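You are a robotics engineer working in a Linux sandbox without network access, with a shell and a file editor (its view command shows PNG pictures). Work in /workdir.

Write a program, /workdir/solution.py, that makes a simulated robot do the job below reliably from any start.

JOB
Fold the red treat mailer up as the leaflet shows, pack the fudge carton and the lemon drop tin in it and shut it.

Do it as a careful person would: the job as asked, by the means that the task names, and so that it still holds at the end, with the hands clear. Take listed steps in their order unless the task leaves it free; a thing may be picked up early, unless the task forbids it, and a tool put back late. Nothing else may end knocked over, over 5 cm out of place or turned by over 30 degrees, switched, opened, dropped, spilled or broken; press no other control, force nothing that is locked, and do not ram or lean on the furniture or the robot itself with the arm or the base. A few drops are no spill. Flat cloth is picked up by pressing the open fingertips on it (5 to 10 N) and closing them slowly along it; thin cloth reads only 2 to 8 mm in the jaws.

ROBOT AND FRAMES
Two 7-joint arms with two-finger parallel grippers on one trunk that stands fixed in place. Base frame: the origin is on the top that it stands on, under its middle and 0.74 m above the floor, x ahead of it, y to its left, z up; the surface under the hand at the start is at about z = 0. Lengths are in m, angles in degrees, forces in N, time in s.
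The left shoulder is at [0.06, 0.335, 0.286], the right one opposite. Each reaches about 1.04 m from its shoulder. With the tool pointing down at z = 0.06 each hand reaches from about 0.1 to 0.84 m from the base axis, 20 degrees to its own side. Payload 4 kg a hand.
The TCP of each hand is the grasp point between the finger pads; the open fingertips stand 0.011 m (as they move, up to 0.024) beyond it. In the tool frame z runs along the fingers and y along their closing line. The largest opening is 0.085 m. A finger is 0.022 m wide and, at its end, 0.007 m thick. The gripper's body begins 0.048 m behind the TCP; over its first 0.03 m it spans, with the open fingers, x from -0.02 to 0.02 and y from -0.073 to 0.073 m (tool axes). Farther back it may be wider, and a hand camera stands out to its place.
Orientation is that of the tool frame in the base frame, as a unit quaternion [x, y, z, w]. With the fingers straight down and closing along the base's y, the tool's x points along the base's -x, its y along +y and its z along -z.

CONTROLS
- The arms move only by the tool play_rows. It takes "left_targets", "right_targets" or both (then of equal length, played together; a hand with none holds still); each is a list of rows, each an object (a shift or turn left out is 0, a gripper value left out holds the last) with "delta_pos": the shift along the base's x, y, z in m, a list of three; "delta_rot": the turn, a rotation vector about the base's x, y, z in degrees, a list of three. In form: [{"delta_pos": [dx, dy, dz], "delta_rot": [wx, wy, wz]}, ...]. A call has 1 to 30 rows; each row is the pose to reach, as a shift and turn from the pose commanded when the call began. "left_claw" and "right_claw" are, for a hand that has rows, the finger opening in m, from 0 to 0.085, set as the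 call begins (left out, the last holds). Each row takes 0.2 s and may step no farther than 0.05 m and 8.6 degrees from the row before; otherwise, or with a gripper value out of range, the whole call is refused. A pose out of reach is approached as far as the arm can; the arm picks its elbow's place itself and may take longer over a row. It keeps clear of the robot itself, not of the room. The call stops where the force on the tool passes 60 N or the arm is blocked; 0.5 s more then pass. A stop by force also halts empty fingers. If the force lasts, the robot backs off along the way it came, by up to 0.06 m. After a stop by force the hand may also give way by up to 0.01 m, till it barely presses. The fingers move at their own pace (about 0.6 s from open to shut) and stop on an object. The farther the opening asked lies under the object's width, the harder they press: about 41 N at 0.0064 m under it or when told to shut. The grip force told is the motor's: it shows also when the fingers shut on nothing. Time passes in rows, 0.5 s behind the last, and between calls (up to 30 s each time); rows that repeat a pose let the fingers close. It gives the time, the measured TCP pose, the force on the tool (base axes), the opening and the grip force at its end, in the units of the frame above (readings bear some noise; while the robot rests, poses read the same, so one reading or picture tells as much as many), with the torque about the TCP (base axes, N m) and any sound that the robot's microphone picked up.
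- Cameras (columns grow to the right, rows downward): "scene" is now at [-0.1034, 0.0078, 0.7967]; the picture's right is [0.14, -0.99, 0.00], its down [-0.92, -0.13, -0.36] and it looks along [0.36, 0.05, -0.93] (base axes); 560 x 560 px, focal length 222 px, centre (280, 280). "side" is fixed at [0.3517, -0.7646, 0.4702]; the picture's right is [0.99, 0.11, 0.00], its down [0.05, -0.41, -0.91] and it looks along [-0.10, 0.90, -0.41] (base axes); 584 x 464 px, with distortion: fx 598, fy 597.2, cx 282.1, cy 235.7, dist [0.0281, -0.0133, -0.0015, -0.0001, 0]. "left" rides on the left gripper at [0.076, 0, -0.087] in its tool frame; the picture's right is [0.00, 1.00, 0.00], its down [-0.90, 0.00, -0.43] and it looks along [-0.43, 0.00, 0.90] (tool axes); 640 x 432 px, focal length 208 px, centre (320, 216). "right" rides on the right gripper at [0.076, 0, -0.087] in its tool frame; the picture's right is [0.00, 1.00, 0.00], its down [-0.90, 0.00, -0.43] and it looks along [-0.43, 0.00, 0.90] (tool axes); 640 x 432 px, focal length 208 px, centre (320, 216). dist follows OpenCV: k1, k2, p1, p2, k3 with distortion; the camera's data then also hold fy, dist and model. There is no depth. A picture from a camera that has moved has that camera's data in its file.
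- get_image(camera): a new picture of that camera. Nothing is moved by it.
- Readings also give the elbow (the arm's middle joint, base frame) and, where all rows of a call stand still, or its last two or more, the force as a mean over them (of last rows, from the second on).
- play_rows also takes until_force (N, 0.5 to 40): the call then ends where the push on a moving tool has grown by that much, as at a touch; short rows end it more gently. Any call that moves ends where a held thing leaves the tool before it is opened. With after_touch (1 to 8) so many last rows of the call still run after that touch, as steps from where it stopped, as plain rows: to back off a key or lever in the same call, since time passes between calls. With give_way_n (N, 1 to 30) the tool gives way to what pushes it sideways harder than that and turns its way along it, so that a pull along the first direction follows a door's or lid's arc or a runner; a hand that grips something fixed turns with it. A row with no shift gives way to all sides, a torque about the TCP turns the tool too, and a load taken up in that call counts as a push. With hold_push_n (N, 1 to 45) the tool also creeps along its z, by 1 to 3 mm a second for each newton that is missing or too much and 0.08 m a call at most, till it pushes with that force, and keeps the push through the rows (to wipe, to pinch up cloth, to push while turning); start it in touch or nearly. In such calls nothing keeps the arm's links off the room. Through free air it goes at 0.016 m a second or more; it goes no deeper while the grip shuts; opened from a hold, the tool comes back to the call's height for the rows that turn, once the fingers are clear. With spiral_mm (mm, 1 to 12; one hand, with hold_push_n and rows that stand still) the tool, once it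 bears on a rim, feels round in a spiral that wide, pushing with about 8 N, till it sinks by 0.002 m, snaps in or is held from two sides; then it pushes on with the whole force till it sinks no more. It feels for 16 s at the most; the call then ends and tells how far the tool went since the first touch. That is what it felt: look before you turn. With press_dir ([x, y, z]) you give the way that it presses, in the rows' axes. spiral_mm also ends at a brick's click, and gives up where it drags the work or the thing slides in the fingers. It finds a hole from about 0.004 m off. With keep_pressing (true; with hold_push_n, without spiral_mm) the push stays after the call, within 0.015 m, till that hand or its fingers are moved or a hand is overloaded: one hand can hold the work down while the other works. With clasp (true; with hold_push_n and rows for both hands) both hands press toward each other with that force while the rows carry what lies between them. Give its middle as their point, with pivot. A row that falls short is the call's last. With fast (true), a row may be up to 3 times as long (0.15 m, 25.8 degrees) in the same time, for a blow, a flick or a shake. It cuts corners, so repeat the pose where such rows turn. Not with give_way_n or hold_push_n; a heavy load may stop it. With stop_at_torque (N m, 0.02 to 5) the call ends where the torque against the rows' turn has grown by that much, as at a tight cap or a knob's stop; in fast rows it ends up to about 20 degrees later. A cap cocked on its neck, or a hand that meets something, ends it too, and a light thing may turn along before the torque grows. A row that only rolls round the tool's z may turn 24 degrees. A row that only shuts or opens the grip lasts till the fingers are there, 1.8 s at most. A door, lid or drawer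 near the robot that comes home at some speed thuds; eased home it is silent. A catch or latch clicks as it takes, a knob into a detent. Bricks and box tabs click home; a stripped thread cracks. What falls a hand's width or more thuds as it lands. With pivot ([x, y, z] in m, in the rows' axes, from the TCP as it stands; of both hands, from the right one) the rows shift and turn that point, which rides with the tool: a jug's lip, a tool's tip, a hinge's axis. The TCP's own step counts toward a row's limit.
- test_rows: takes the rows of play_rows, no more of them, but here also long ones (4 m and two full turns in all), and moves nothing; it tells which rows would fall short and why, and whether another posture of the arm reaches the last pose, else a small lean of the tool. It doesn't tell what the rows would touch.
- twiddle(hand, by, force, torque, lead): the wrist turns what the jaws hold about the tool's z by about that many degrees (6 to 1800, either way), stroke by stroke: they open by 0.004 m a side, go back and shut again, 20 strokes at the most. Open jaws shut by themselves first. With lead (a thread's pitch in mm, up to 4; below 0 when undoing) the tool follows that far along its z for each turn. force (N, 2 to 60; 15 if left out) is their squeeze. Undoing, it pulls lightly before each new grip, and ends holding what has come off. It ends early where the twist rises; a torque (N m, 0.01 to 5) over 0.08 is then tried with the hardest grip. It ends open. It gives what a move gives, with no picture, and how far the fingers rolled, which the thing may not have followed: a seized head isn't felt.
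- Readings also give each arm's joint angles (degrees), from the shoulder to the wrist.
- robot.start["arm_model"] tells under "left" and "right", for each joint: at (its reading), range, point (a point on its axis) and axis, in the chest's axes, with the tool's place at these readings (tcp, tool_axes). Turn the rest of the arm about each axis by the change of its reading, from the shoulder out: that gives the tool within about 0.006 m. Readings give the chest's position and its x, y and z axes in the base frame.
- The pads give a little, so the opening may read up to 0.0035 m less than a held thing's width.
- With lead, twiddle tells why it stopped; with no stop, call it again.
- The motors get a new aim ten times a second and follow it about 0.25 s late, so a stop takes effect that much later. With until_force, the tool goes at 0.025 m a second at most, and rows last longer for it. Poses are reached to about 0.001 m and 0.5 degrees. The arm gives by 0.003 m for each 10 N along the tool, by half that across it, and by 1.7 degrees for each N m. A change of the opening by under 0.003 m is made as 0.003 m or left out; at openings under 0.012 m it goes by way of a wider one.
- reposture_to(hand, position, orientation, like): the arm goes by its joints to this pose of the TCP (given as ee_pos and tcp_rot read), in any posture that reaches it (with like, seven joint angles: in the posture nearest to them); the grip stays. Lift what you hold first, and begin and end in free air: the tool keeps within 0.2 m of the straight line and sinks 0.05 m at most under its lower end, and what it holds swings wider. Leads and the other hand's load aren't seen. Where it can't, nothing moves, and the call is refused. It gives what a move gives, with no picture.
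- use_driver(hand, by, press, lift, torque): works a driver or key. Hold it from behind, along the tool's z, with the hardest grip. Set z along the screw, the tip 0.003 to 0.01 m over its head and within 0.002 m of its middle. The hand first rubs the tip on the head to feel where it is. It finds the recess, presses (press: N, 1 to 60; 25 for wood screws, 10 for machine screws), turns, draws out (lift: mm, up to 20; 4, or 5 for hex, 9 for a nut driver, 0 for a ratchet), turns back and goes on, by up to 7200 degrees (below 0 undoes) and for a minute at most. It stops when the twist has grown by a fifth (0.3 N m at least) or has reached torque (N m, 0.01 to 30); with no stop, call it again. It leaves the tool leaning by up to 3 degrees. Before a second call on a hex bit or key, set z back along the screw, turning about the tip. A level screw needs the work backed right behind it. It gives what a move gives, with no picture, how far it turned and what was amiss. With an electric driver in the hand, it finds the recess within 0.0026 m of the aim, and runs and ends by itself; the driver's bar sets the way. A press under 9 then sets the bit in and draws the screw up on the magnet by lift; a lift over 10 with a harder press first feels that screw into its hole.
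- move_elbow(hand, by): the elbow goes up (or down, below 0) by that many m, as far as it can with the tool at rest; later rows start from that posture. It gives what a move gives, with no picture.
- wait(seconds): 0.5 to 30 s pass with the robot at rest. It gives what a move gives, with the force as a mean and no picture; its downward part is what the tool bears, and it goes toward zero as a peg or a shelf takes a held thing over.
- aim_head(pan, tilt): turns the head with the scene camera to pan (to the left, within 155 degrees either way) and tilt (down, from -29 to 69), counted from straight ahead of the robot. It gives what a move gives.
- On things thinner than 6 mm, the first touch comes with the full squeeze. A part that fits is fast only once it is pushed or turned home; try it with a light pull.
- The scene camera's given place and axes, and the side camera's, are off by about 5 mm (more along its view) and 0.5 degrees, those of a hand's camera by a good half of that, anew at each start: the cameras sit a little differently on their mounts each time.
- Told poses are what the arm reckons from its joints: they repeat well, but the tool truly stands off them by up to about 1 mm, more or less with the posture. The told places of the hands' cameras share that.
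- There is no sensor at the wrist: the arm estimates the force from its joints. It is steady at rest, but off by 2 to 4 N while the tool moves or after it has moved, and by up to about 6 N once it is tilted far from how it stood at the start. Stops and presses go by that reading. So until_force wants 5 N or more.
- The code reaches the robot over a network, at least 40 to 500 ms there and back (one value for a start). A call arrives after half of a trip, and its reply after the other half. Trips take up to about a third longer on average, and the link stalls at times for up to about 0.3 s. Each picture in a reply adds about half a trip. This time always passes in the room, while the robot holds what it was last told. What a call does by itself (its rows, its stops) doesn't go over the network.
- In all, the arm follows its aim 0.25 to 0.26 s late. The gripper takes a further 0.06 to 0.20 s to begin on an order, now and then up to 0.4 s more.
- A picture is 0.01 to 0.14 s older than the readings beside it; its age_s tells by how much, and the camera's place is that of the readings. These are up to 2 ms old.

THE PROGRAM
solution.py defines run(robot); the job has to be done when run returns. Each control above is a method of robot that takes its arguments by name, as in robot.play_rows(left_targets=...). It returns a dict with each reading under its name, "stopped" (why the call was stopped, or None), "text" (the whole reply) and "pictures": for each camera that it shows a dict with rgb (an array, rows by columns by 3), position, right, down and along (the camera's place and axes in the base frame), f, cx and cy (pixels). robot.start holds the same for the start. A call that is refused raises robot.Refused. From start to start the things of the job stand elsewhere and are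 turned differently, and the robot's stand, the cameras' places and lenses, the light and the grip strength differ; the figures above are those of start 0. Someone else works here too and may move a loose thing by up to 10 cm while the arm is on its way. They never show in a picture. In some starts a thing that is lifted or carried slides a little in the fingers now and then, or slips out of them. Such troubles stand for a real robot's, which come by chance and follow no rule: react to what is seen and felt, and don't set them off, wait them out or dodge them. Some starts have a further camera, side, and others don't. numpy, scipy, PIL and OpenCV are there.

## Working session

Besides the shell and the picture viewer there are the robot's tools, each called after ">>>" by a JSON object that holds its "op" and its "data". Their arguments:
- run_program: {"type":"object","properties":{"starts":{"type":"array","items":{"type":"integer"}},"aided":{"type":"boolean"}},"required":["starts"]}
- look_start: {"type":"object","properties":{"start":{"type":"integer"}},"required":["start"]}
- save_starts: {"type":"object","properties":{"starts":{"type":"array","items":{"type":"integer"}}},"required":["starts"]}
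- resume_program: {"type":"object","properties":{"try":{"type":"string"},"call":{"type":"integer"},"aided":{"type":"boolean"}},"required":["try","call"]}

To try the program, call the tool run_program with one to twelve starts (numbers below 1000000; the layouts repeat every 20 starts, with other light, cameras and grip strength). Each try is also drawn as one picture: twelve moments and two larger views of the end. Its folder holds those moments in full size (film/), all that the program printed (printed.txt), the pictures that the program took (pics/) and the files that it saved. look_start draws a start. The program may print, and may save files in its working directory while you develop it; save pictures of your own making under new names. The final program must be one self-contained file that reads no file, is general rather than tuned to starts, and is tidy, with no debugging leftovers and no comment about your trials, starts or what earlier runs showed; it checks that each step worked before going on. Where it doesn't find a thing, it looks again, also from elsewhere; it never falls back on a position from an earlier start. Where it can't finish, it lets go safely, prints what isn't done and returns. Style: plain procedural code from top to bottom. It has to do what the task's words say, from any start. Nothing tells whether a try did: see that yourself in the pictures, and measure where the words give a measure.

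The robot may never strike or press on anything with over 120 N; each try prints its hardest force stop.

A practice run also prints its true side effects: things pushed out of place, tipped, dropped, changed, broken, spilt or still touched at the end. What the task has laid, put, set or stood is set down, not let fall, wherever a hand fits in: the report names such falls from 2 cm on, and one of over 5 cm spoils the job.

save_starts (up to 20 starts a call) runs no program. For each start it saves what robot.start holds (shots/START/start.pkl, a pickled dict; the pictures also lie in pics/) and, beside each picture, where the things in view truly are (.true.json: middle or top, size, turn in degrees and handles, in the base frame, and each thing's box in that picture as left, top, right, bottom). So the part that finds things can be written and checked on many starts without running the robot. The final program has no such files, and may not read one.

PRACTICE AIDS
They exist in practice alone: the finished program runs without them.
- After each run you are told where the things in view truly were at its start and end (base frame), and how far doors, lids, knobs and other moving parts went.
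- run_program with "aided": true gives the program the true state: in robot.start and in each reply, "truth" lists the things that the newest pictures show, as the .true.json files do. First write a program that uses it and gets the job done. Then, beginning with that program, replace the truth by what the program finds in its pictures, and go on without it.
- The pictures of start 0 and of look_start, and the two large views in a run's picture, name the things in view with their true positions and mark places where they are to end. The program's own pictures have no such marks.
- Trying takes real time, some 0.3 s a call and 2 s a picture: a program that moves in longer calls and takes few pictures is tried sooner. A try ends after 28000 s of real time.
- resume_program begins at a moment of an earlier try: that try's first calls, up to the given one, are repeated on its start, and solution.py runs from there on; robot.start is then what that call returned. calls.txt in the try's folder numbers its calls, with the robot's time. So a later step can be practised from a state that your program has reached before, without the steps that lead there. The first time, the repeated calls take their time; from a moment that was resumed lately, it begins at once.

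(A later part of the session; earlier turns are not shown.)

```bash
cd /workdir; cat dev/p3_fold.py dev/p4_shut.py dev/dbg.py
```

```text
# ---------------------------------------------------------------- folding

# Grips on the lid: the fingertips' way out from its middle and up from its crease, and the hand's outward lean.
CORNER = (72.0, 68.0, 36.0)
TOP = (55.0, 80.0, 25.0)

def flap_pose(hand, hinge, out, corner, lean, turn):
    """Shut fingers behind a flap, their leading corner at (outward, up) from the flap's hinge."""
    nose = -11.0 if abs(wrap(turn - out)) < 90 else 11.0
    return at(hand, np.r_[hinge + corner[0] * unit(out), corner[1]], turn, lean * unit(out), nose=(nose, 0))


def hold_pose(hand, spot, turn, lean, jaws=85.0):
    """Spread fingertips on the flat card, the hand leaning toward its camera side."""
    return at(hand, (*spot, CARD), turn, lean * unit(turn), jaws=jaws, nose=(11 * np.sign(lean), 0))


def behind_flap(hand, hinge, out, length, angle, overlap, lean, turn):
    """Pose in which the fingers bear a flap at this angle, reaching 'overlap' past its free edge."""
    edge = length * unit(angle) + CARD / 2 * unit(angle - 90) + (0, CARD / 2)
    return flap_pose(hand, hinge, out, edge - overlap * unit(max(angle, 90 - lean)), lean, turn)


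def peel(hand, hinge, out, length, turn):
    """Lift a flat flap by friction: a steady push on its cut edge while the fingertips rise along its arc."""
    inward = np.r_[-unit(out + state["box"][2]), 0.0]

    def pose(outward, up, lean=0.0):
        return flap_pose(hand, hinge, out, (outward, up), lean, turn)

    def lift(push, level, lean):
        fly({hand: [raised(state["pose"][hand], 2), pose(length + 12, 26), pose(length + 10, 6)]}, 120.0)
        go(hand, [pose(length + 8, level)], 30.0)
        arc = [pose(length * unit(angle)[0] - 1, level + length * unit(angle)[1], lean * angle / 30)
               for angle in (0,) * 9 + (1, 3, 7, 12, 18, 24, 30)]
        play({hand: arc}, {}, hold_push_n=push, press_dir=inward.tolist())
        state["pose"][hand] = measured(hand)
        note("lift", err(hand), (measured(hand) - arc[-1])[:3] @ inward)
        return -force(hand) @ inward > push / 2

    for push in (14, 16, 18):
        if lift(push, -0.3, 0):
            break
    # The crease now keeps the flap ajar: take its edge again, higher up on the fingers.
    lift(9, 0.5, 22)


def swing_up(hand, hinge, out, length, turn, to, pause):
    """Carry a peeled flap to an angle and hold it there for the crease to set."""
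    way = [behind_flap(hand, hinge, out, length, angle, 11, 25, turn) for angle in np.linspace(45, to, int(to / 10))]
    go(hand, way, 50.0, pause=pause)
    note("swung", hand, force(hand))
    return way[::-1]


def fold_front_wall():
    hinge = np.array([50.0, -51.4])
    hold = hold_pose("left", (25, 10), 90, 25)
    fly({"left": over("left", raised(hold, 20), 60),
         "right": over("right", flap_pose("right", hinge, -90, (70, 20), 0, -90), 110)},
        jaws={"left": 85, "right": 0})
    press("left", hold, 34)
    peel("right", hinge, -90, 58, -90)
    back = swing_up("right", hinge, -90, 58, -90, 151, 12.0)
    fly({"right": back[1:9:2] + [flap_pose("right", hinge, -90, (45, 60), 20, -90)]}, 120.0)
    note("front wall")


def fold_back_wall():
    # Raise the tuck flap to serve as a handle.
    hinge = np.array([45.0, 209.1])
    hold = hold_pose("right", (20, 165), -90, 30)
    fly({"left": [raised(state["pose"]["left"], 60), flap_pose("left", hinge, 90, (64, 70), 0, 90),
                  flap_pose("left", hinge, 90, (64, 20), 0, 90)]}, jaws={"left": 0})
    fly({"right": over("right", raised(hold, 20), 110)}, jaws={"right": 85})
    press("right", hold, 34)
    peel("left", hinge, 90, 52, 90)
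    back = swing_up("left", hinge, 90, 52, 90, 105, 0.4)
    fly({"left": back[1:6:2] + [flap_pose("left", hinge, 90, (50, 70), 10, 90)]}, 120.0)
    note("tuck")
    hold = hold_pose("right", (36, 5), -90, 30)
    fly({"right": over("right", raised(hold, 20), 65)})
    press("right", hold, 30)
    fly({"left": [at("left", (-30, 222, 66), 0, jaws=0), at("left", (-30, 222, 20), 0)]}, jaws={"left": 85})
    go("left", [at("left", (-30, 209.1, 20), 0)], 40.0, jaws=0, pause=0.8)
    note("gripped", opening("left"))

    # Draw lid and back wall upright by it.
    def drawn(angle):
        crease = np.array([51.4, CARD / 2]) + np.interp(angle, [0, 30], [157.7, 157.0]) * unit(angle)
        tilt = np.interp(angle, [0, 45, 96], [90, 94, 103])
        y, z = crease + 18.5 * unit(tilt)
        return at("left", (-30, y, z), 0, (0, 90 - tilt))
    go("left", [drawn(a) for a in np.linspace(0, 96, 15)], 110.0, pause=2.0)
    note("drawn", force("left"), force("right"))
    go("left", [drawn(a) for a in np.linspace(90, 56, 6)], 150.0)
    set_jaws("left", 85)
    side = hold_pose("right", (193, 0), 0, 0, jaws=70)
    fly({"left": [raised(state["pose"]["left"], 60), at("left", (55, 250, 220), 90, (0, 20))],
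         "right": over("right", raised(side, 20), 110)}, jaws={"right": 70})
    note("let go")

    # Push the wall on from behind, past upright, so that it springs back to nearly upright.
    press("right", side, 28)
    hinge = np.array([60.0, 51.4])
    fly({"left": [flap_pose("left", hinge, 90, (190, 90), 40, 90), flap_pose("left", hinge, 90, (125, 30), 54, 90)]},
        jaws={"left": 0})
    way = [behind_flap("left", hinge, 90, 58, a, 11, np.interp(a, [80, 137], [54, 35]), 90)
           for a in np.linspace(45, 146, 12)]
    go("left", way, 70.0, pause=12.0)
    note("swung", force("left"))
    fly({"left": way[-3:3:-2] + [flap_pose("left", hinge, 90, (95, 70), 45, 90)]}, 120.0)
    note("back wall")


def hand_at(side):
    """The hand that belongs to that end of the box (+1 or -1 along its x)."""
    return HANDS[side < 0]


def wall_grip(side, box=None, z=30.0, y=-51.4, tilt=0.0):
    """That end's hand on the front wall; with a tilt it raises the box's other end off the table."""
    x, z = turned((-38.0, z), -tilt) + (93.0, 0.0)
    return at(hand_at(side), (x * side, y, z), 90 - 90 * side, ((15 + tilt) * side, 0), frame=box)


def grip_front_wall(side):
    """Take the front wall with that end's hand; the other hand then lets go of it."""
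    hand, other = hand_at(side), hand_at(-side)
    fly({hand: over(hand, wall_grip(side, z=70, y=-57), 125)}, jaws={hand: 45})
    go(hand, [wall_grip(side, y=-54)], 100.0)
    go(hand, [wall_grip(side)], 30.0, jaws=0, pause=0.6)
    if opening(hand) < 1:
        raise GiveUp("the front wall is not in the fingers")
    if state.get("holder") == other:
        set_jaws(other, 30)
        fly({other: [wall_grip(-side, z=85)]})
    state["holder"] = hand


def slide_box(side, goal):
    """That end's hand slides the box to another pose by what it holds of it."""
    hand, start = hand_at(side), state["box"]
    grip, count = state["pose"][hand], int(abs(goal[2] - start[2]) / 8) + 1
    way = []
    for box in np.linspace(start, goal, count + 1)[1:]:
        spin = box[2] - start[2]
        way.append(np.r_[box[:2] + turned(grip[:2] - start[:2], spin), grip[2], grip[3] + spin, turned(grip[4:], spin)])
    go(hand, way, 120.0)
    state["box"] = goal
    note("slid")


def ear_pose(side, end, angle, clear=0.0, z=29.0):
    """Shut fingers on the outer face of an ear that is folded by this angle; end is -1 at the front wall."""
    along, normal = unit(angle), unit(angle - 90)
    reach = np.interp(angle, [40, 100, 150], [38, 26, 36]) if end > 0 else 36
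    x, y = np.array([90.0, -57.0 if end > 0 else -51.4]) + reach * along + (np.abs(normal) @ (11, 7) + 1.5 + clear) * normal
    lean = (46, np.interp(angle, [0, 70], [0, -15])) if end > 0 else (14, 3)
    return at(hand_at(side), (x * side, -y * end, z), 90 - 90 * side, (lean[0] * side, lean[1]))


def fold_ears(side):
    """Sweep each ear round, well past square, so that it springs back to about square."""
    hand = hand_at(side)

    def outside(y, z, lean):
        return at(hand, (175 * side, y, z), 90 - 90 * side, (lean * side, 0))
    fly({hand: over(hand, outside(-20, 70, 25), 110)}, jaws={hand: 0})
    for end, approach in ((1, outside(78, 29, 38)), (-1, outside(-86, 25, 14))):
        fly({hand: [approach, ear_pose(side, end, 0, 14 if end > 0 else 26)]})
        go(hand, [ear_pose(side, end, angle) for angle in np.linspace(0, 160, 14)], 70.0, pause=3.0)
        note("ear", err(hand))
        fly({hand: [ear_pose(side, end, 130), ear_pose(side, end, 105), ear_pose(side, end, 80, 8),
                    outside(0, 25, 20)]}, 150.0)
    note("ears")


def side_pose(side, x, z, lean, aside, jaws=0.0, y=-4.0):
    """Fingers astride a side wall, the gripping face of the outer fingertip at x, z; 'aside' clears the lid."""
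    return at(hand_at(side), (x * side, y, z), -90, (lean * side, -aside), jaws=jaws, nose=(0, -side * jaws / 2))


def tilted(pose, side, angle):
    """A holding pose after the box has been tipped up about the bottom edge of that end."""
    yaw = state["box"][2]
    edge = np.r_[state["box"][:2] + 94.0 * side * unit(yaw), 0.0]
    swing = Rotation.from_rotvec(np.r_[unit(yaw + 90), 0.0] * angle * side, degrees=True)
    return pose_from(edge + swing.apply(pose[:3] - edge), swing * orientation(pose), pose[3])


def curl_side(side):
    """Tip the box to get the fingers under that side's flap, carry the flap up and bend it in over the ears."""
    hand, holder = hand_at(side), hand_at(-side)
    grip = state["pose"][holder]
    fly({hand: over(hand, side_pose(side, 236, 13, 27, 0), 50)}, jaws={hand: 0})
    go(holder, [tilted(grip, -side, angle) for angle in (3, 6, 9)], 40.0)
    go(hand, [side_pose(side, 208, 12, 33, 0)], 60.0)
    go(holder, [tilted(grip, -side, angle) for angle in (6, 3, 1.5, 0.5, 0)], 40.0)
    note("caught")
    way = (197, 37, 33, 0), (184, 57, 32, 0), (160, 80, 32, 3), (125, 94, 32, 10), (90, 96, 28, 16), (62, 89, 20, 20)
    go(hand, [side_pose(side, *knot) for knot in way], 80.0)
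    bear_down(-side, 87, 92)
    way = (48, 72, 8, 22), (45, 54, 0, 22), (48, 42, 0, 22), (54, 31, 0, 22), (60, 26, 0, 22)
    go(hand, [side_pose(side, *knot) for knot in way], 80.0, pause=4.0)
    note("curled", err(hand))
    fly({hand: [side_pose(side, *knot) for knot in ((47, 45, 0, 22), (50, 75, 8, 22), (75, 100, 18, 18), (130, 118, 18, 10))]}, 110.0)
    note("free")


def lid_grip(side, wall, lid, back=0.0, grip=CORNER):
    """That end's hand on the lid, with back wall and lid standing at these angles to the table."""
    hand, (x, y, yaw), (out, up, lean) = hand_at(side), state["box"], grip
    tip = np.r_[side * (out + back * unit(lean)[1]),
                (51.4, CARD / 2) + 58 * unit(wall) + (up + back * unit(lean)[0]) * unit(lid)]
    upright = at(hand, tip, 90 - 90 * side, (lean * side, 0))
    rot = Rotation.from_rotvec(np.r_[unit(yaw), 0.0] * (lid - 90), degrees=True) * orientation(upright)
    tip = np.r_[turned(tip[:2], yaw) + (x, y), tip[2]]
    return pose_from(tip - rot.apply([0, 0, tip_length(CARD)]), rot, upright[3])


def hold_lid(side, wall, lid, grip=CORNER):
    """Take the lid with that end's hand."""
    hand = hand_at(side)
    fly({hand: [at(hand, (165 * side, 10, 180), 90 - 90 * side, (30 * side, 0)), lid_grip(side, wall, lid, 75, grip)]},
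        jaws={hand: 70 if grip == CORNER else 85})
    go(hand, [lid_grip(side, wall, lid, 0, grip)], 100.0)
    set_jaws(hand, 0, 0.6)
    note("lid gripped", opening(hand), err(hand))


def bear_down(side, wall, lid, grip=CORNER, by=3.0):
    """Bring wall and held lid to these angles, and by the lid press the box onto the table."""
    pose = lid_grip(side, wall, lid, 0, grip)
    pose[:3] += np.r_[max(wall - lid, 0) / 12 * unit(state["box"][2] + 90), -by]
    go(hand_at(side), [pose], 45.0)
    note("borne", err(hand_at(side)))


def roll_side(side):
    """Roll the inner wall over the ears and pinch it to the outer wall until its tab clicks."""
    hand = hand_at(side)
    fly({hand: [side_pose(side, 165, 80, 42, 4, 85), side_pose(side, 155, 32, 48, 4, 85)]}, jaws={hand: 85})
    go(hand, [side_pose(side, x, z, 48, 4, 85) for x, z in ((124, 21), (114, 28), (105, 32), (95, 34))], 70.0)
    note("upright", err(hand))
    for jaws in (77, 69, 61, 54, 48, 42, 36, 30):
        lean, aside = np.interp(jaws, [12, 42, 50], [0, 38, 48]), np.interp(jaws, [12, 50], [22, 4])
        go(hand, [side_pose(side, 95.5, 34, lean, aside, jaws)], 60.0, jaws=jaws)
    note("half", opening(hand), err(hand))

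    # The tab has to ride over the floor, which takes a pinch low down.
    go(hand, [side_pose(side, 95.5, 28, 9, 20, 30), side_pose(side, 95.5, 20, 0, 22, 30)], 40.0)
    note("low", opening(hand), err(hand))
    for jaws in (24, 18, 12):
        go(hand, [side_pose(side, 95.5, 20, 0, 22, jaws)], 60.0, jaws=jaws)
        note("loose", opening(hand), err(hand))
    for attempt in range(4):
        set_jaws(hand, 0)
        if opening(hand) < 10.5:
            break
        set_jaws(hand, opening(hand) + 5)
    go(hand, [side_pose(side, 94, 12, 0, 22, 9)], 20.0)
    note("down", opening(hand), err(hand), state["clicks"])


def seat_side(side):
    """Let go of the rolled wall and press it home from above."""
    hand = hand_at(side)
    go(hand, [side_pose(side, 94.5, 17, 0, 22, 9)], 30.0, jaws=20)
    fly({hand: [side_pose(side, 90, 76, 0, 22)]}, 100.0)
    note("released", state["clicks"])
    set_jaws(hand, 0, 0.2)
    press(hand, side_pose(side, 89, 66, 0, 22), 28)
    note("pressed", err(hand), state["clicks"])
    fly({hand: [side_pose(side, 89, 80, 0, 22)]})


def let_lid_go(side, wall, lid, grip=CORNER):
    hand = hand_at(side)
    go(hand, [lid_grip(side, wall, lid, 0, grip)], 30.0)
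    set_jaws(hand, 40 if grip == CORNER else 85)
    away = [at(hand, (180 * side, 10, 180), 90 - 90 * side, (25 * side, 0))] if grip == CORNER else []
    fly({hand: [lid_grip(side, wall, lid, 75, grip)] + away})


def fold_sides():
    set_jaws("right", 8)
    set_jaws("right", 40, 0.2)
    fly({"right": [wall_grip(-1, z=85)]})
    hold_lid(-1, 77, 82)
    bear_down(-1, 77, 84)
    curl_side(1)
    hold_lid(1, 87, 92)
    let_lid_go(-1, 87, 90)
    slide_box(1, SIDES_POSE + (0, 30, 0))
    bear_down(1, 77, 84)
    curl_side(-1)
    roll_side(-1)
    seat_side(-1)
    finish_sides()


def hold_side(side, y=-4.0, z=30.0, aside=22.0):
    """Pinch a finished side wall."""
    hand = hand_at(side)
    fly({hand: [side_pose(side, 90, 80, 0, aside, y=y - 10), side_pose(side, 90, z, 0, aside, y=y)]}, 120.0, jaws={hand: 28})
    set_jaws(hand, 0)


def let_side_go(side):
    hand = hand_at(side)
    set_jaws(hand, 26, 0.2)
    fly({hand: [raised(state["pose"][hand], 55)]})


def finish_sides():
    hold_side(-1)
    let_lid_go(1, 87, 90)
    slide_box(-1, SIDES_POSE + (0, -30, 0))
    roll_side(1)
    seat_side(1)


def aside(hand, height=260.0):
    """Where a hand waits on its own side of the box."""
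    side = 1 if hand == "left" else -1
    return np.array([290.0, side * 310.0, height, side * 45.0, 0.0, 0.0])


def turn_box():
    """Bring the box round, its lid toward the robot, so that each arm faces one end of it."""
    fly({"right": over("right", aside("right"), 180), "left": [raised(state["pose"]["left"], 90)]})
    fly({"left": over("left", wall_grip(1, z=250, y=-60), 265)})
    set_elbow("left", 130)
    grip_front_wall(1)
    slide_box(1, np.array([310.0, -20.0, 70.0]))
    slide_box(1, SIDES_POSE + (0, 30, 0))

# ---------------------------------------------------------------- packing and shutting

LID_HINGE = np.array([51.4, 59.6])
WIDTHS = {"carton": 42.0, "tin": 51.0}
GRIP_LEVEL = 7.0


def item_pose(hand, name, place):
    """Jaws astride an item on the table, the hand leaning away from its shoulder as far as the arm needs."""
    turn = np.degrees(np.arctan2(*(place[:2] - SHOULDERS[hand][:2])[::-1]))
    if name == "carton":
        turn += wrap(2 * (place[2] - turn)) / 2
    for pitch in range(0, 46, 3):
        level = max(GRIP_LEVEL, 11 * unit(pitch)[1] + 2.5)
        pose = at(hand, (0, 0, level), turn, pitch * unit(turn), jaws=WIDTHS[name], frame=(*place[:2], 0))
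        if np.linalg.norm(pose[:3] + orientation(pose).apply([0, 0, -310]) - SHOULDERS[hand]) > 270:
            break
    return pose, pitch


def pick(hand, name):
    pose, pitch = item_pose(hand, name, np.array(find_item(name)))
    fly({hand: over(hand, raised(pose, 25), 120)}, jaws={hand: 80})
    go(hand, [pose], 80.0)
    set_jaws(hand, 0, 0.6)
    note("picked", opening(hand), pitch)
    return pitch


def pack(side, name, x):
    hand = hand_at(side)

    def spot(x, z):
        return at(hand, (x, 1, z), 90 - 90 * side, (pitch * side, 0), jaws=WIDTHS[name])
    for attempt in range(4):
        pitch = pick(hand, name)
        way = [spot(150 * side, 112), spot(x, 112), spot(x, 34)]
        if play({hand: in_rows(state["pose"][hand], [raised(state["pose"][hand], 50)] + way, 200.0)}, {}, carrying=True):
            break
    note("above", err())
    go(hand, [spot(x, 11)], 20.0, until_force=7)
    note("lowered", err())
    go(hand, [raised(state["pose"][hand], 2)], 20.0, jaws=WIDTHS[name] + 6, pause=0.4)
    fly({hand: [spot(x, 112)]})
    note("packed", err())


def wing_pose(side, angle, clear=0.0):
    """Shut fingers on the outer face of a lid wing that is folded by this angle."""
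    lean = (np.interp(angle, [30, 110], [35, 50]) * side, np.interp(angle, [0, 110], [0, -22]))
    along, normal = np.r_[unit(-angle) * (side, 1), 0], np.r_[unit(90 - angle) * (side, 1), 0]
    facing = orientation([0, 0, 0, 90 - 90 * side, *lean]).inv().apply(normal)
    thick = max(np.abs(facing[:2]) @ (11, 7), np.abs(facing[:2]) @ (10, 12) + 6.5 * facing[2])
    spot = np.interp(angle, [40, 100, 150], [36, 27, 32]) * along + (thick + CARD / 2 + clear) * normal
    return at(hand_at(side), spot + (82.0 * side, 51.4, 103), 90 - 90 * side, lean)


def fold_wing(side):
    """Sweep the wing round, well past square, so that it springs back to square."""
    hand = hand_at(side)

    def outside(y):
        return at(hand, (165 * side, y, 106), 90 - 90 * side, (30 * side, 0))
    fly({hand: [outside(30), outside(78), wing_pose(side, 0, 16)]}, jaws={hand: 0})
    go(hand, [wing_pose(side, angle) for angle in np.linspace(0, 164, 14)], 70.0, pause=3.0)
    note("wing", err())
    fly({hand: [wing_pose(side, 130), wing_pose(side, 105), wing_pose(side, 80, 8), outside(20)]}, 150.0)
    note("wing free")


def tuck_pose(hand, lid, fold, reach):
    """Shut fingers on the tuck flap, 'reach' from its crease; the lid stands at 90 and is shut at 180."""
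    spot = LID_HINGE + 99.7 * unit(lid) + CARD / 2 * unit(lid + fold - 90) + reach * unit(lid + fold)
    return at(hand, (0, *spot), -90, (0, -np.interp(fold, [30, 100], [28, 42])), nose=(-11, 0))


def hinge_pose(side, lean, away=0.0):
    """Shut fingers against the back wall; as the hand rocks forward, its knuckle takes the lid down."""
    y = np.interp(lean, [0, 30], [52.5, 54.0]) + away + 21 * np.tan(np.radians(max(-lean, 0)))
    tip = np.array([y, 40.0]) - 6.5 * unit(90 - lean)
    return at(hand_at(side), (0, *tip), 90 - 90 * side, (0, lean), nose=(0, 11.8 * side))


def shut_lid(side):
    """That end's hand backs the box and lowers the lid while the other guides the tuck flap in."""
    back, front = hand_at(side), hand_at(-side)

    def before(y, z, lean=42):
        return at(front, (0, y, z), -90, (0, -lean), nose=(-11, 0))
    fly({back: [at(back, (50 * side, 150, 215), 90 - 90 * side, (10 * side, 25)), raised(hinge_pose(side, 38, 45), 50),
                hinge_pose(side, 38, 12)],
         front: [before(-130, 200, 20), before(-95, 80), before(-66, 44)]}, jaws={back: 0, front: 0})
    play({back: [hinge_pose(side, 38, away) for away in (8, 4, 0)], front: [before(y, 44) for y in (-62, -58, -54)]}, {})
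    note("backed", err())
    go(back, [hinge_pose(side, lean) for lean in (28, 18, 8, 0, -6, -13)], 50.0)
    note("lowered", err())
    way = [tuck_pose(front, 142, fold, 40) for fold in (10, 30, 50, 65, 80, 95, 108, 119)]
    fly({front: [before(-100, 60), before(-115, 150, 30), raised(way[0], 15)]})
    go(front, way, 50.0)
    note("guided", err())
    steps = (-17, 146, 119, 37), (-21, 150, 118, 33), (-25, 154, 116, 27), (-28, 157, 114, 23), (-28, 157, 114, 23)
    play({back: [hinge_pose(side, step[0]) for step in steps],
          front: [tuck_pose(front, *step[1:]) for step in steps]}, {})
    note("entered", err())
    fly({front: [before(-62, 80), before(-66, 112), before(-40, 114)]}, 120.0)
    note("front free")
    go(front, [before(-36, 98)], 40.0)
    way = in_rows(state["pose"][front], [before(-37, 88, 30), at(front, (0, -47, 72), -90)], 100.0, 10)
    play({front: way, back: [hinge_pose(side, lean) for lean in np.linspace(-26, 20, 10)]}, {})
    note("back free")
    press(front, at(front, (0, -47, 60.5), -90), 12)
    go(front, [state["pose"][front]], pause=6.0)
    note("home", err())
    fly({front: [at(front, (0, -47, 110), -90), at(front, (0, -140, 190), -90)],
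         back: [hinge_pose(side, 20, 20), at(back, (0, 150, 170), 90 - 90 * side, (0, 10))]})
    note("shut")


def pack_all(side):
    """That end's hand packs the items while the other holds the lid back."""
    hand, holder = hand_at(side), hand_at(-side)
    fly({holder: [side_pose(-side, 150, 130, 15, 15)]})
    hold_lid(-side, 89.5, 90)
    let_side_go(side)
    fly({hand: [at(hand, (170 * side, -20, 100), 90 - 90 * side)]})
    slide_box(-side, np.array([410.0, 50 * side, 90 + 25 * side]))
    bear_down(-side, 89.5, 64, by=1)
    pack(side, "carton", 27 * side)
    pack(side, "tin", -49 * side)
    fly({hand: [at(hand, (170 * side, -20, 100), 90 - 90 * side, (10 * side, 0))]})
    bear_down(-side, 89.5, 90, by=0)


def fold_wings(side):
    slide_box(-side, SIDES_POSE + (0, -20 * side, 0))
    bear_down(-side, 89.5, 90, by=4)
    fold_wing(side)
    bear_down(-side, 89.5, 90, by=0)
    hold_lid(side, 89.5, 90, TOP)
    let_lid_go(-side, 89.5, 90)
    slide_box(side, SIDES_POSE + (0, 20 * side, 0))
    bear_down(side, 89.5, 90, TOP, 4)
    fold_wing(-side)
    bear_down(side, 89.5, 90, TOP, 0)


def turn_to_shut(side):
    fly({hand_at(-side): [at(hand_at(-side), (-160 * side, 0, 235), 90 + 90 * side)]})
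    slide_box(side, np.array([395.0, 15 * side, 90 - 90 * side]))
    let_lid_go(side, 89.5, 97, TOP)
    note("turned")
# ---- development only
SHORT = {"front wall": "fw", "back wall": "bw", "lid": "lid", "tuck flap": "tf"}
def true_now(cams=("side",)):
    seen = {}
    for c in cams:
        for t in state["robot"].get_image(camera=c).get("truth") or []:
            n = t["name"].replace("red treat mailer ", "")
            seen[SHORT.get(n, "".join(w[0] for w in n.split()) if "now" in t and " " in n else n)] = t
    return seen
def note(what, *vals):
    r = state["reading"]
    s = " ".join(str(np.round(v, 1)) if not isinstance(v, (str, bool, np.bool_)) else str(v) for v in vals)
    if "touch" in vars(state["robot"]) or what in LOOK:
        T = true_now(LOOK.get(what, ("side",))); m = T.get("red treat mailer")
        if m:
            d = turned(1000 * np.array(m["centre"][:2]) - state["box"][:2], -state["box"][2])
            s += " | off %.1f %.1f %.1f tilt %d" % (*d, wrap(m["yaw"] - state["box"][2]), m["tilt"])
        s += " " + " ".join("%s=%.0f" % (n, t["now"]) for n, t in sorted(T.items()) if abs(t.get("now", 0)) > 1.5 and re.search(ONLY[0], n))
    if "touch" in vars(state["robot"]):
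        s += "\n      touch " + " ".join("%s~%s:%.0f" % (a.replace("left_", "L").replace("right_", "R"), b, f) for (a, b), f in state["robot"].touch.items() if f > .5 and not ("pad" in a and b in ("floor", "table", "fw", "tf", "bw", "lid"))); state["robot"].touch.clear()
        if ELB[0]: s += " E " + " ".join("%s%d..%d q6>%d" % (h[0], *e) for h, e in state["robot"].elb.items() if e[0] < 999); state["robot"].elb = dict.fromkeys(HANDS, (999, -999, 999))
    elif ELB[0]:
        s += " | elb L%s R%s q7 %d %d" % (np.round(np.array(r["left_elbow"][1:]) * 100).astype(int), np.round(np.array(r["right_elbow"][1:]) * 100).astype(int), r["left_joint angles"][6], r["right_joint angles"][6])
    print("%4.0f %s %s" % (r["time_s"], what, s.replace("\n      touch ", " || ")))
def true_box(cams=("scene",)):
    m = true_now(cams)["red treat mailer"]
    state["box"] = np.array([1000 * m["centre"][0], 1000 * m["centre"][1], m["yaw"]])
def find_item(name):
    t = true_now(("scene",))[{"carton": "fudge carton", "tin": "lemon drop tin"}[name]]
    return 1000 * t["centre"][0], 1000 * t["centre"][1], t["yaw"]
def items_at():
    T = true_now(("scene", "side", "left", "right")); m = T["red treat mailer"]; out = ""
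    for n in ("fudge carton", "lemon drop tin"):
        if n in T: out += " %s %s z%.0f yaw %.0f" % (n[:5], np.round(turned(1000 * (np.array(T[n]["centre"][:2]) - m["centre"][:2]), -m["yaw"])), 1000 * T[n]["centre"][2], wrap(T[n]["yaw"] - m["yaw"]))
    print(out)
def begin(robot):
    state.update(robot=robot if "touch" in vars(robot) else trace(robot), reading=robot.start, pose={}, arms=robot.start.get("arm_model") or ARMS)
    for h in HANDS: state["pose"][h] = measured(h)
    if "touch" in vars(robot):
        for h in HANDS: state["pose"][h][3] = -180 if h == "left" else 180
LOOK = {}; ONLY = ['.']; ELB = [0]
def err(*hands):
    return " ".join("%s d%s z%.1f F%s" % (h[0].upper(), np.round((measured(h) - state["pose"][h])[:3], 1), measured(h)[2], np.round(force(h)).astype(int)) for h in hands or HANDS)
def trace(robot):
    real = robot.play_rows
    def call(**k):
        r = real(**k)
        if r["stopped"] or "sound" in r["text"].lower(): print("     >", (r["stopped"] or "")[:70], *[l[:90] for l in r["text"].split("\n") if "sound" in l.lower()])
        return r
    class Proxy:
        def __getattr__(s, n): return call if n == "play_rows" else getattr(robot, n)
    return Proxy()
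ARMS = {'left': {'at': [1.15, 17.63, -34.16, 82.27, 9.88, 83.07, 144.77], 'range': [[-175.0, 175.0], [-126.0, 126.0], [-175.0, 175.0], [2.0, 145.0], [-175.0, 175.0], [-117.0, 117.0], [-175.0, 175.0]], 'point': [[0.06, 0.33, -0.1283], [0.0601, 0.3354, 0.0], [0.1239, 0.3405, 0.2005], [0.1841, 0.334, 0.4021], [0.3496, 0.2094, 0.3782], [0.4354, 0.1486, 0.3654], [0.4354, 0.1484, 0.198]], 'axis': [[0.0, 0.0, -1.0], [0.02, 0.9998, 0.0], [0.3028, -0.0061, 0.9531], [0.5516, 0.8166, -0.17], [0.8109, -0.5727, -0.1202], [0.577, 0.8168, 0.0003], [0.0006, 0.0, -1.0]], 'slides': [False, False, False, False, False, False, False], 'tcp': [0.4355, 0.1484, 0.0559], 'tool_axes': [[-1.0, 0.0001, -0.0006], [0.0001, 1.0, 0.0], [0.0006, 0.0, -1.0]]}, 'right': {'at': [-17.6, 15.78, -50.48, 88.52, 12.21, 81.33, 146.36], 'range': [[-175.0, 175.0], [-126.0, 126.0], [-175.0, 175.0], [2.0, 145.0], [-175.0, 175.0], [-117.0, 117.0], [-175.0, 175.0]], 'point': [[0.06, -0.33, -0.1283], [0.0584, -0.3351, 0.0], [0.111, -0.3585, 0.2025], [0.1622, -0.3705, 0.4063], [0.3306, -0.251, 0.3767], [0.4177, -0.1928, 0.3611], [0.4179, -0.1923, 0.1936]], 'axis': [[0.0, 0.0, 1.0], [0.3023, 0.9532, 0.0], [-0.2592, 0.0822, -0.9623], [-0.5152, 0.831, 0.2098], [-0.8233, -0.5479, 0.1481], [-0.5539, 0.8326, 0.0007], [-0.0019, -0.0021, 1.0]], 'slides': [False, False, False, False, False, False, False], 'tcp': [0.4182, -0.192, 0.0516], 'tool_axes': [[-1.0, 0.0, -0.0019], [0.0, 1.0, 0.0021], [0.0019, 0.0021, -1.0]]}}
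```

```bash
cd /workdir; cat dev/sim.py dev/ortho.py dev/top.py dev/mont.py; wc dev/mock.py; cat t.py; cat summ.py; python3 dev/top.py
```

```text
import sys,pickle,time,glob; sys.path.insert(0,'dev')
from mock import *
def program():
    G={}
    for f in sorted(glob.glob('dev/p[0-9]_*.py'))+['dev/dbg.py']: exec(compile(open(f).read(),f,'exec'),G)
    return G
def stage(code,load=None,save=None,film=0,view=None,n=12,**k):
    G=program();R=Robot(**k);R.film=film
    if view: R.view=view
    if load:
        z=pickle.load(open(f'dev/{load}.pkl','rb'));R.load(z[0])
    G['begin'](R);G['R']=R;G['true_box']()
    if load: G['state'].update(z[1])
    t=time.time()
    try: exec(code,G)
    except G['GiveUp'] as e: G['note']('GIVEUP '+str(e))
    if save: pickle.dump((R.save(),{k:v for k,v in G['state'].items() if k not in('robot','reading')}),open(f'dev/{save}.pkl','wb'))
    if R.frames: R.sheet(n)
    print('real %.0f s'%(time.time()-t)); return R
import numpy as np,cv2,json,glob,sys
from PIL import Image
def load(f):
    c=json.load(open(f[:-4]+'.json')); c['rgb']=np.array(Image.open(f).convert('RGB')); return c
def proj(c,P):
    d=P-np.array(c['position']); z=d@np.array(c['along'])
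    x=d@np.array(c['right'])/z; y=d@np.array(c['down'])/z
    if 'dist' in c:
        k1,k2,p1,p2,k3=c['dist']; r=x*x+y*y; g=1+k1*r+k2*r*r+k3*r**3
        x,y=x*g+2*p1*x*y+p2*(r+2*x*x), y*g+p1*(r+2*y*y)+2*p2*x*y
    return np.stack([c['cx']+c['f']*x,c['cy']+c.get('fy',c['f'])*y],-1),z
if __name__=='__main__':
    fs=sorted(glob.glob('runs/003_start0/pics/*left.png'))[4:]
    s=3
    X,Y=np.meshgrid(np.arange(-240*s,240*s)/s/1000,np.arange(280*s,-130*s,-1)/s/1000)
    a=np.radians(-27.7)
    P=np.stack([0.297+X*np.cos(a)-Y*np.sin(a),0.115+X*np.sin(a)+Y*np.cos(a),0*X+0.003],-1)
    best=np.full(X.shape,9.);out=np.zeros(X.shape+(3,),np.uint8)
    for f in fs:
        c=load(f);uv,z=proj(c,P)
        im=cv2.remap(c['rgb'],(uv[...,0]-.5).astype('f'),(uv[...,1]-.5).astype('f'),cv2.INTER_CUBIC)
        ok=(uv[...,0]>2)&(uv[...,0]<637)&(uv[...,1]>2)&(uv[...,1]<245)
        d=np.linalg.norm(P-c['position'],axis=-1)
        m=ok&(d<best);out[m]=im[m];best[m]=d[m]
    for x in range(-240,240,20):
        cv2.line(out,((x+240)*s,0),((x+240)*s,2000),(0,0,255) if x%100==0 else (130,130,255),1); cv2.putText(out,str(x),((x+240)*s+2,12),0,.4,(0,0,0))
    for y in range(-120,280,20):
        cv2.line(out,(0,(280-y)*s),(2000,(280-y)*s),(0,0,255) if y%100==0 else (130,130,255),1); cv2.putText(out,str(y),(2,(280-y)*s-2),0,.4,(0,0,0))
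    Image.fromarray(out).save('v.png')
import numpy as np,cv2,sys
sys.path.insert(0,'dev')
from ortho import *
s=280
Y,X=np.meshgrid(np.arange(0.7*s,-0.7*s,-1)/s,np.arange(0.9*s,-0.3*s,-1)/s)
P=np.stack([X,Y,0*X],-1);ims=[]
for k in range(20):
    c=load(f'shots/{k}/pics/000_scene.png');uv,z=proj(c,P)
    im=cv2.remap(c['rgb'],(uv[...,0]-.5).astype('f'),(uv[...,1]-.5).astype('f'),cv2.INTER_LINEAR)
    for x in np.arange(-.2,.9,.2):
        for y in np.arange(-.6,.7,.2): cv2.circle(im,(int((.7-y)*s),int((.9-x)*s)),2 if abs(x)+abs(y)>.01 else 4,(0,255,0),-1)
    cv2.putText(im,str(k),(5,25),0,.9,(0,0,0),2);ims.append(im)
Image.fromarray(np.vstack([np.hstack(ims[i*5:i*5+5]) for i in range(4)])).save('v.png')
import sys,glob
from PIL import Image,ImageDraw
# usage: mont.py cols width [crop=l,t,r,b] files...
cols=int(sys.argv[1]);w=int(sys.argv[2]);fs=[];crop=None
for a in sys.argv[3:]:
    if a.startswith('crop='): crop=tuple(map(int,a[5:].split(','))) if a[5:] else None
    else: fs+=[(f,crop) for f in sorted(glob.glob(a))]
ims=[]
for f,c in fs:
    im=Image.open(f).convert('RGB')
    if c: im=im.crop(c)
    im=im.resize((w,int(im.height*w/im.width)),Image.LANCZOS)
    d=ImageDraw.Draw(im);d.rectangle((0,0,150,11),fill='black');d.text((1,0),f.split('/')[1][:3]+' '+f.split('/')[-1],fill='yellow');ims.append(im)
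h=max(i.height for i in ims)
W=Image.new('RGB',(cols*w,h*((len(ims)+cols-1)//cols)))
for i,im in enumerate(ims): W.paste(im,((i%cols)*w,(i//cols)*h))
W.save('v.png')
  200   984 17302 dev/mock.py
import sys; sys.path.insert(0,'dev')
from sim import *
LOCK='''
for j in ("fw","bw"): R.m.jnt_range[R.m.joint(j).id]=np.radians([89,90]); R.m.jnt_solimp[R.m.joint(j).id][:2]=.99,.999; R.m.jnt_solref[R.m.joint(j).id][0]=.005
ONLY[0]="^(lid|tf)"
'''
R=stage(LOCK+'''
shut_lid(-1);R.tick(50);note("end")''',load='winged',film=2,view=(0,3,0.9),n=16)
import json,glob,pickle,numpy as np
for s in range(20):
    T={}
    for f in glob.glob(f'shots/{s}/pics/*.true.json'):
        for t in json.load(open(f))['things']: T[t['name']]=t
    st=pickle.load(open(f'shots/{s}/start.pkl','rb'))
    print(s, list(st['pictures']), st['head pan, tilt'], st['left_ee_pos'],st['right_ee_pos'],st['chest position'], np.round(st['pictures']['scene']['position'],3), st['pictures']['scene']['f'],st['pictures']['left']['f'],st['pictures']['right']['f'])
    for n,t in T.items():
        if 'moves' in t: continue
        print('    ',n,t.get('centre',t.get('top')),t['size'],t['yaw'])
```

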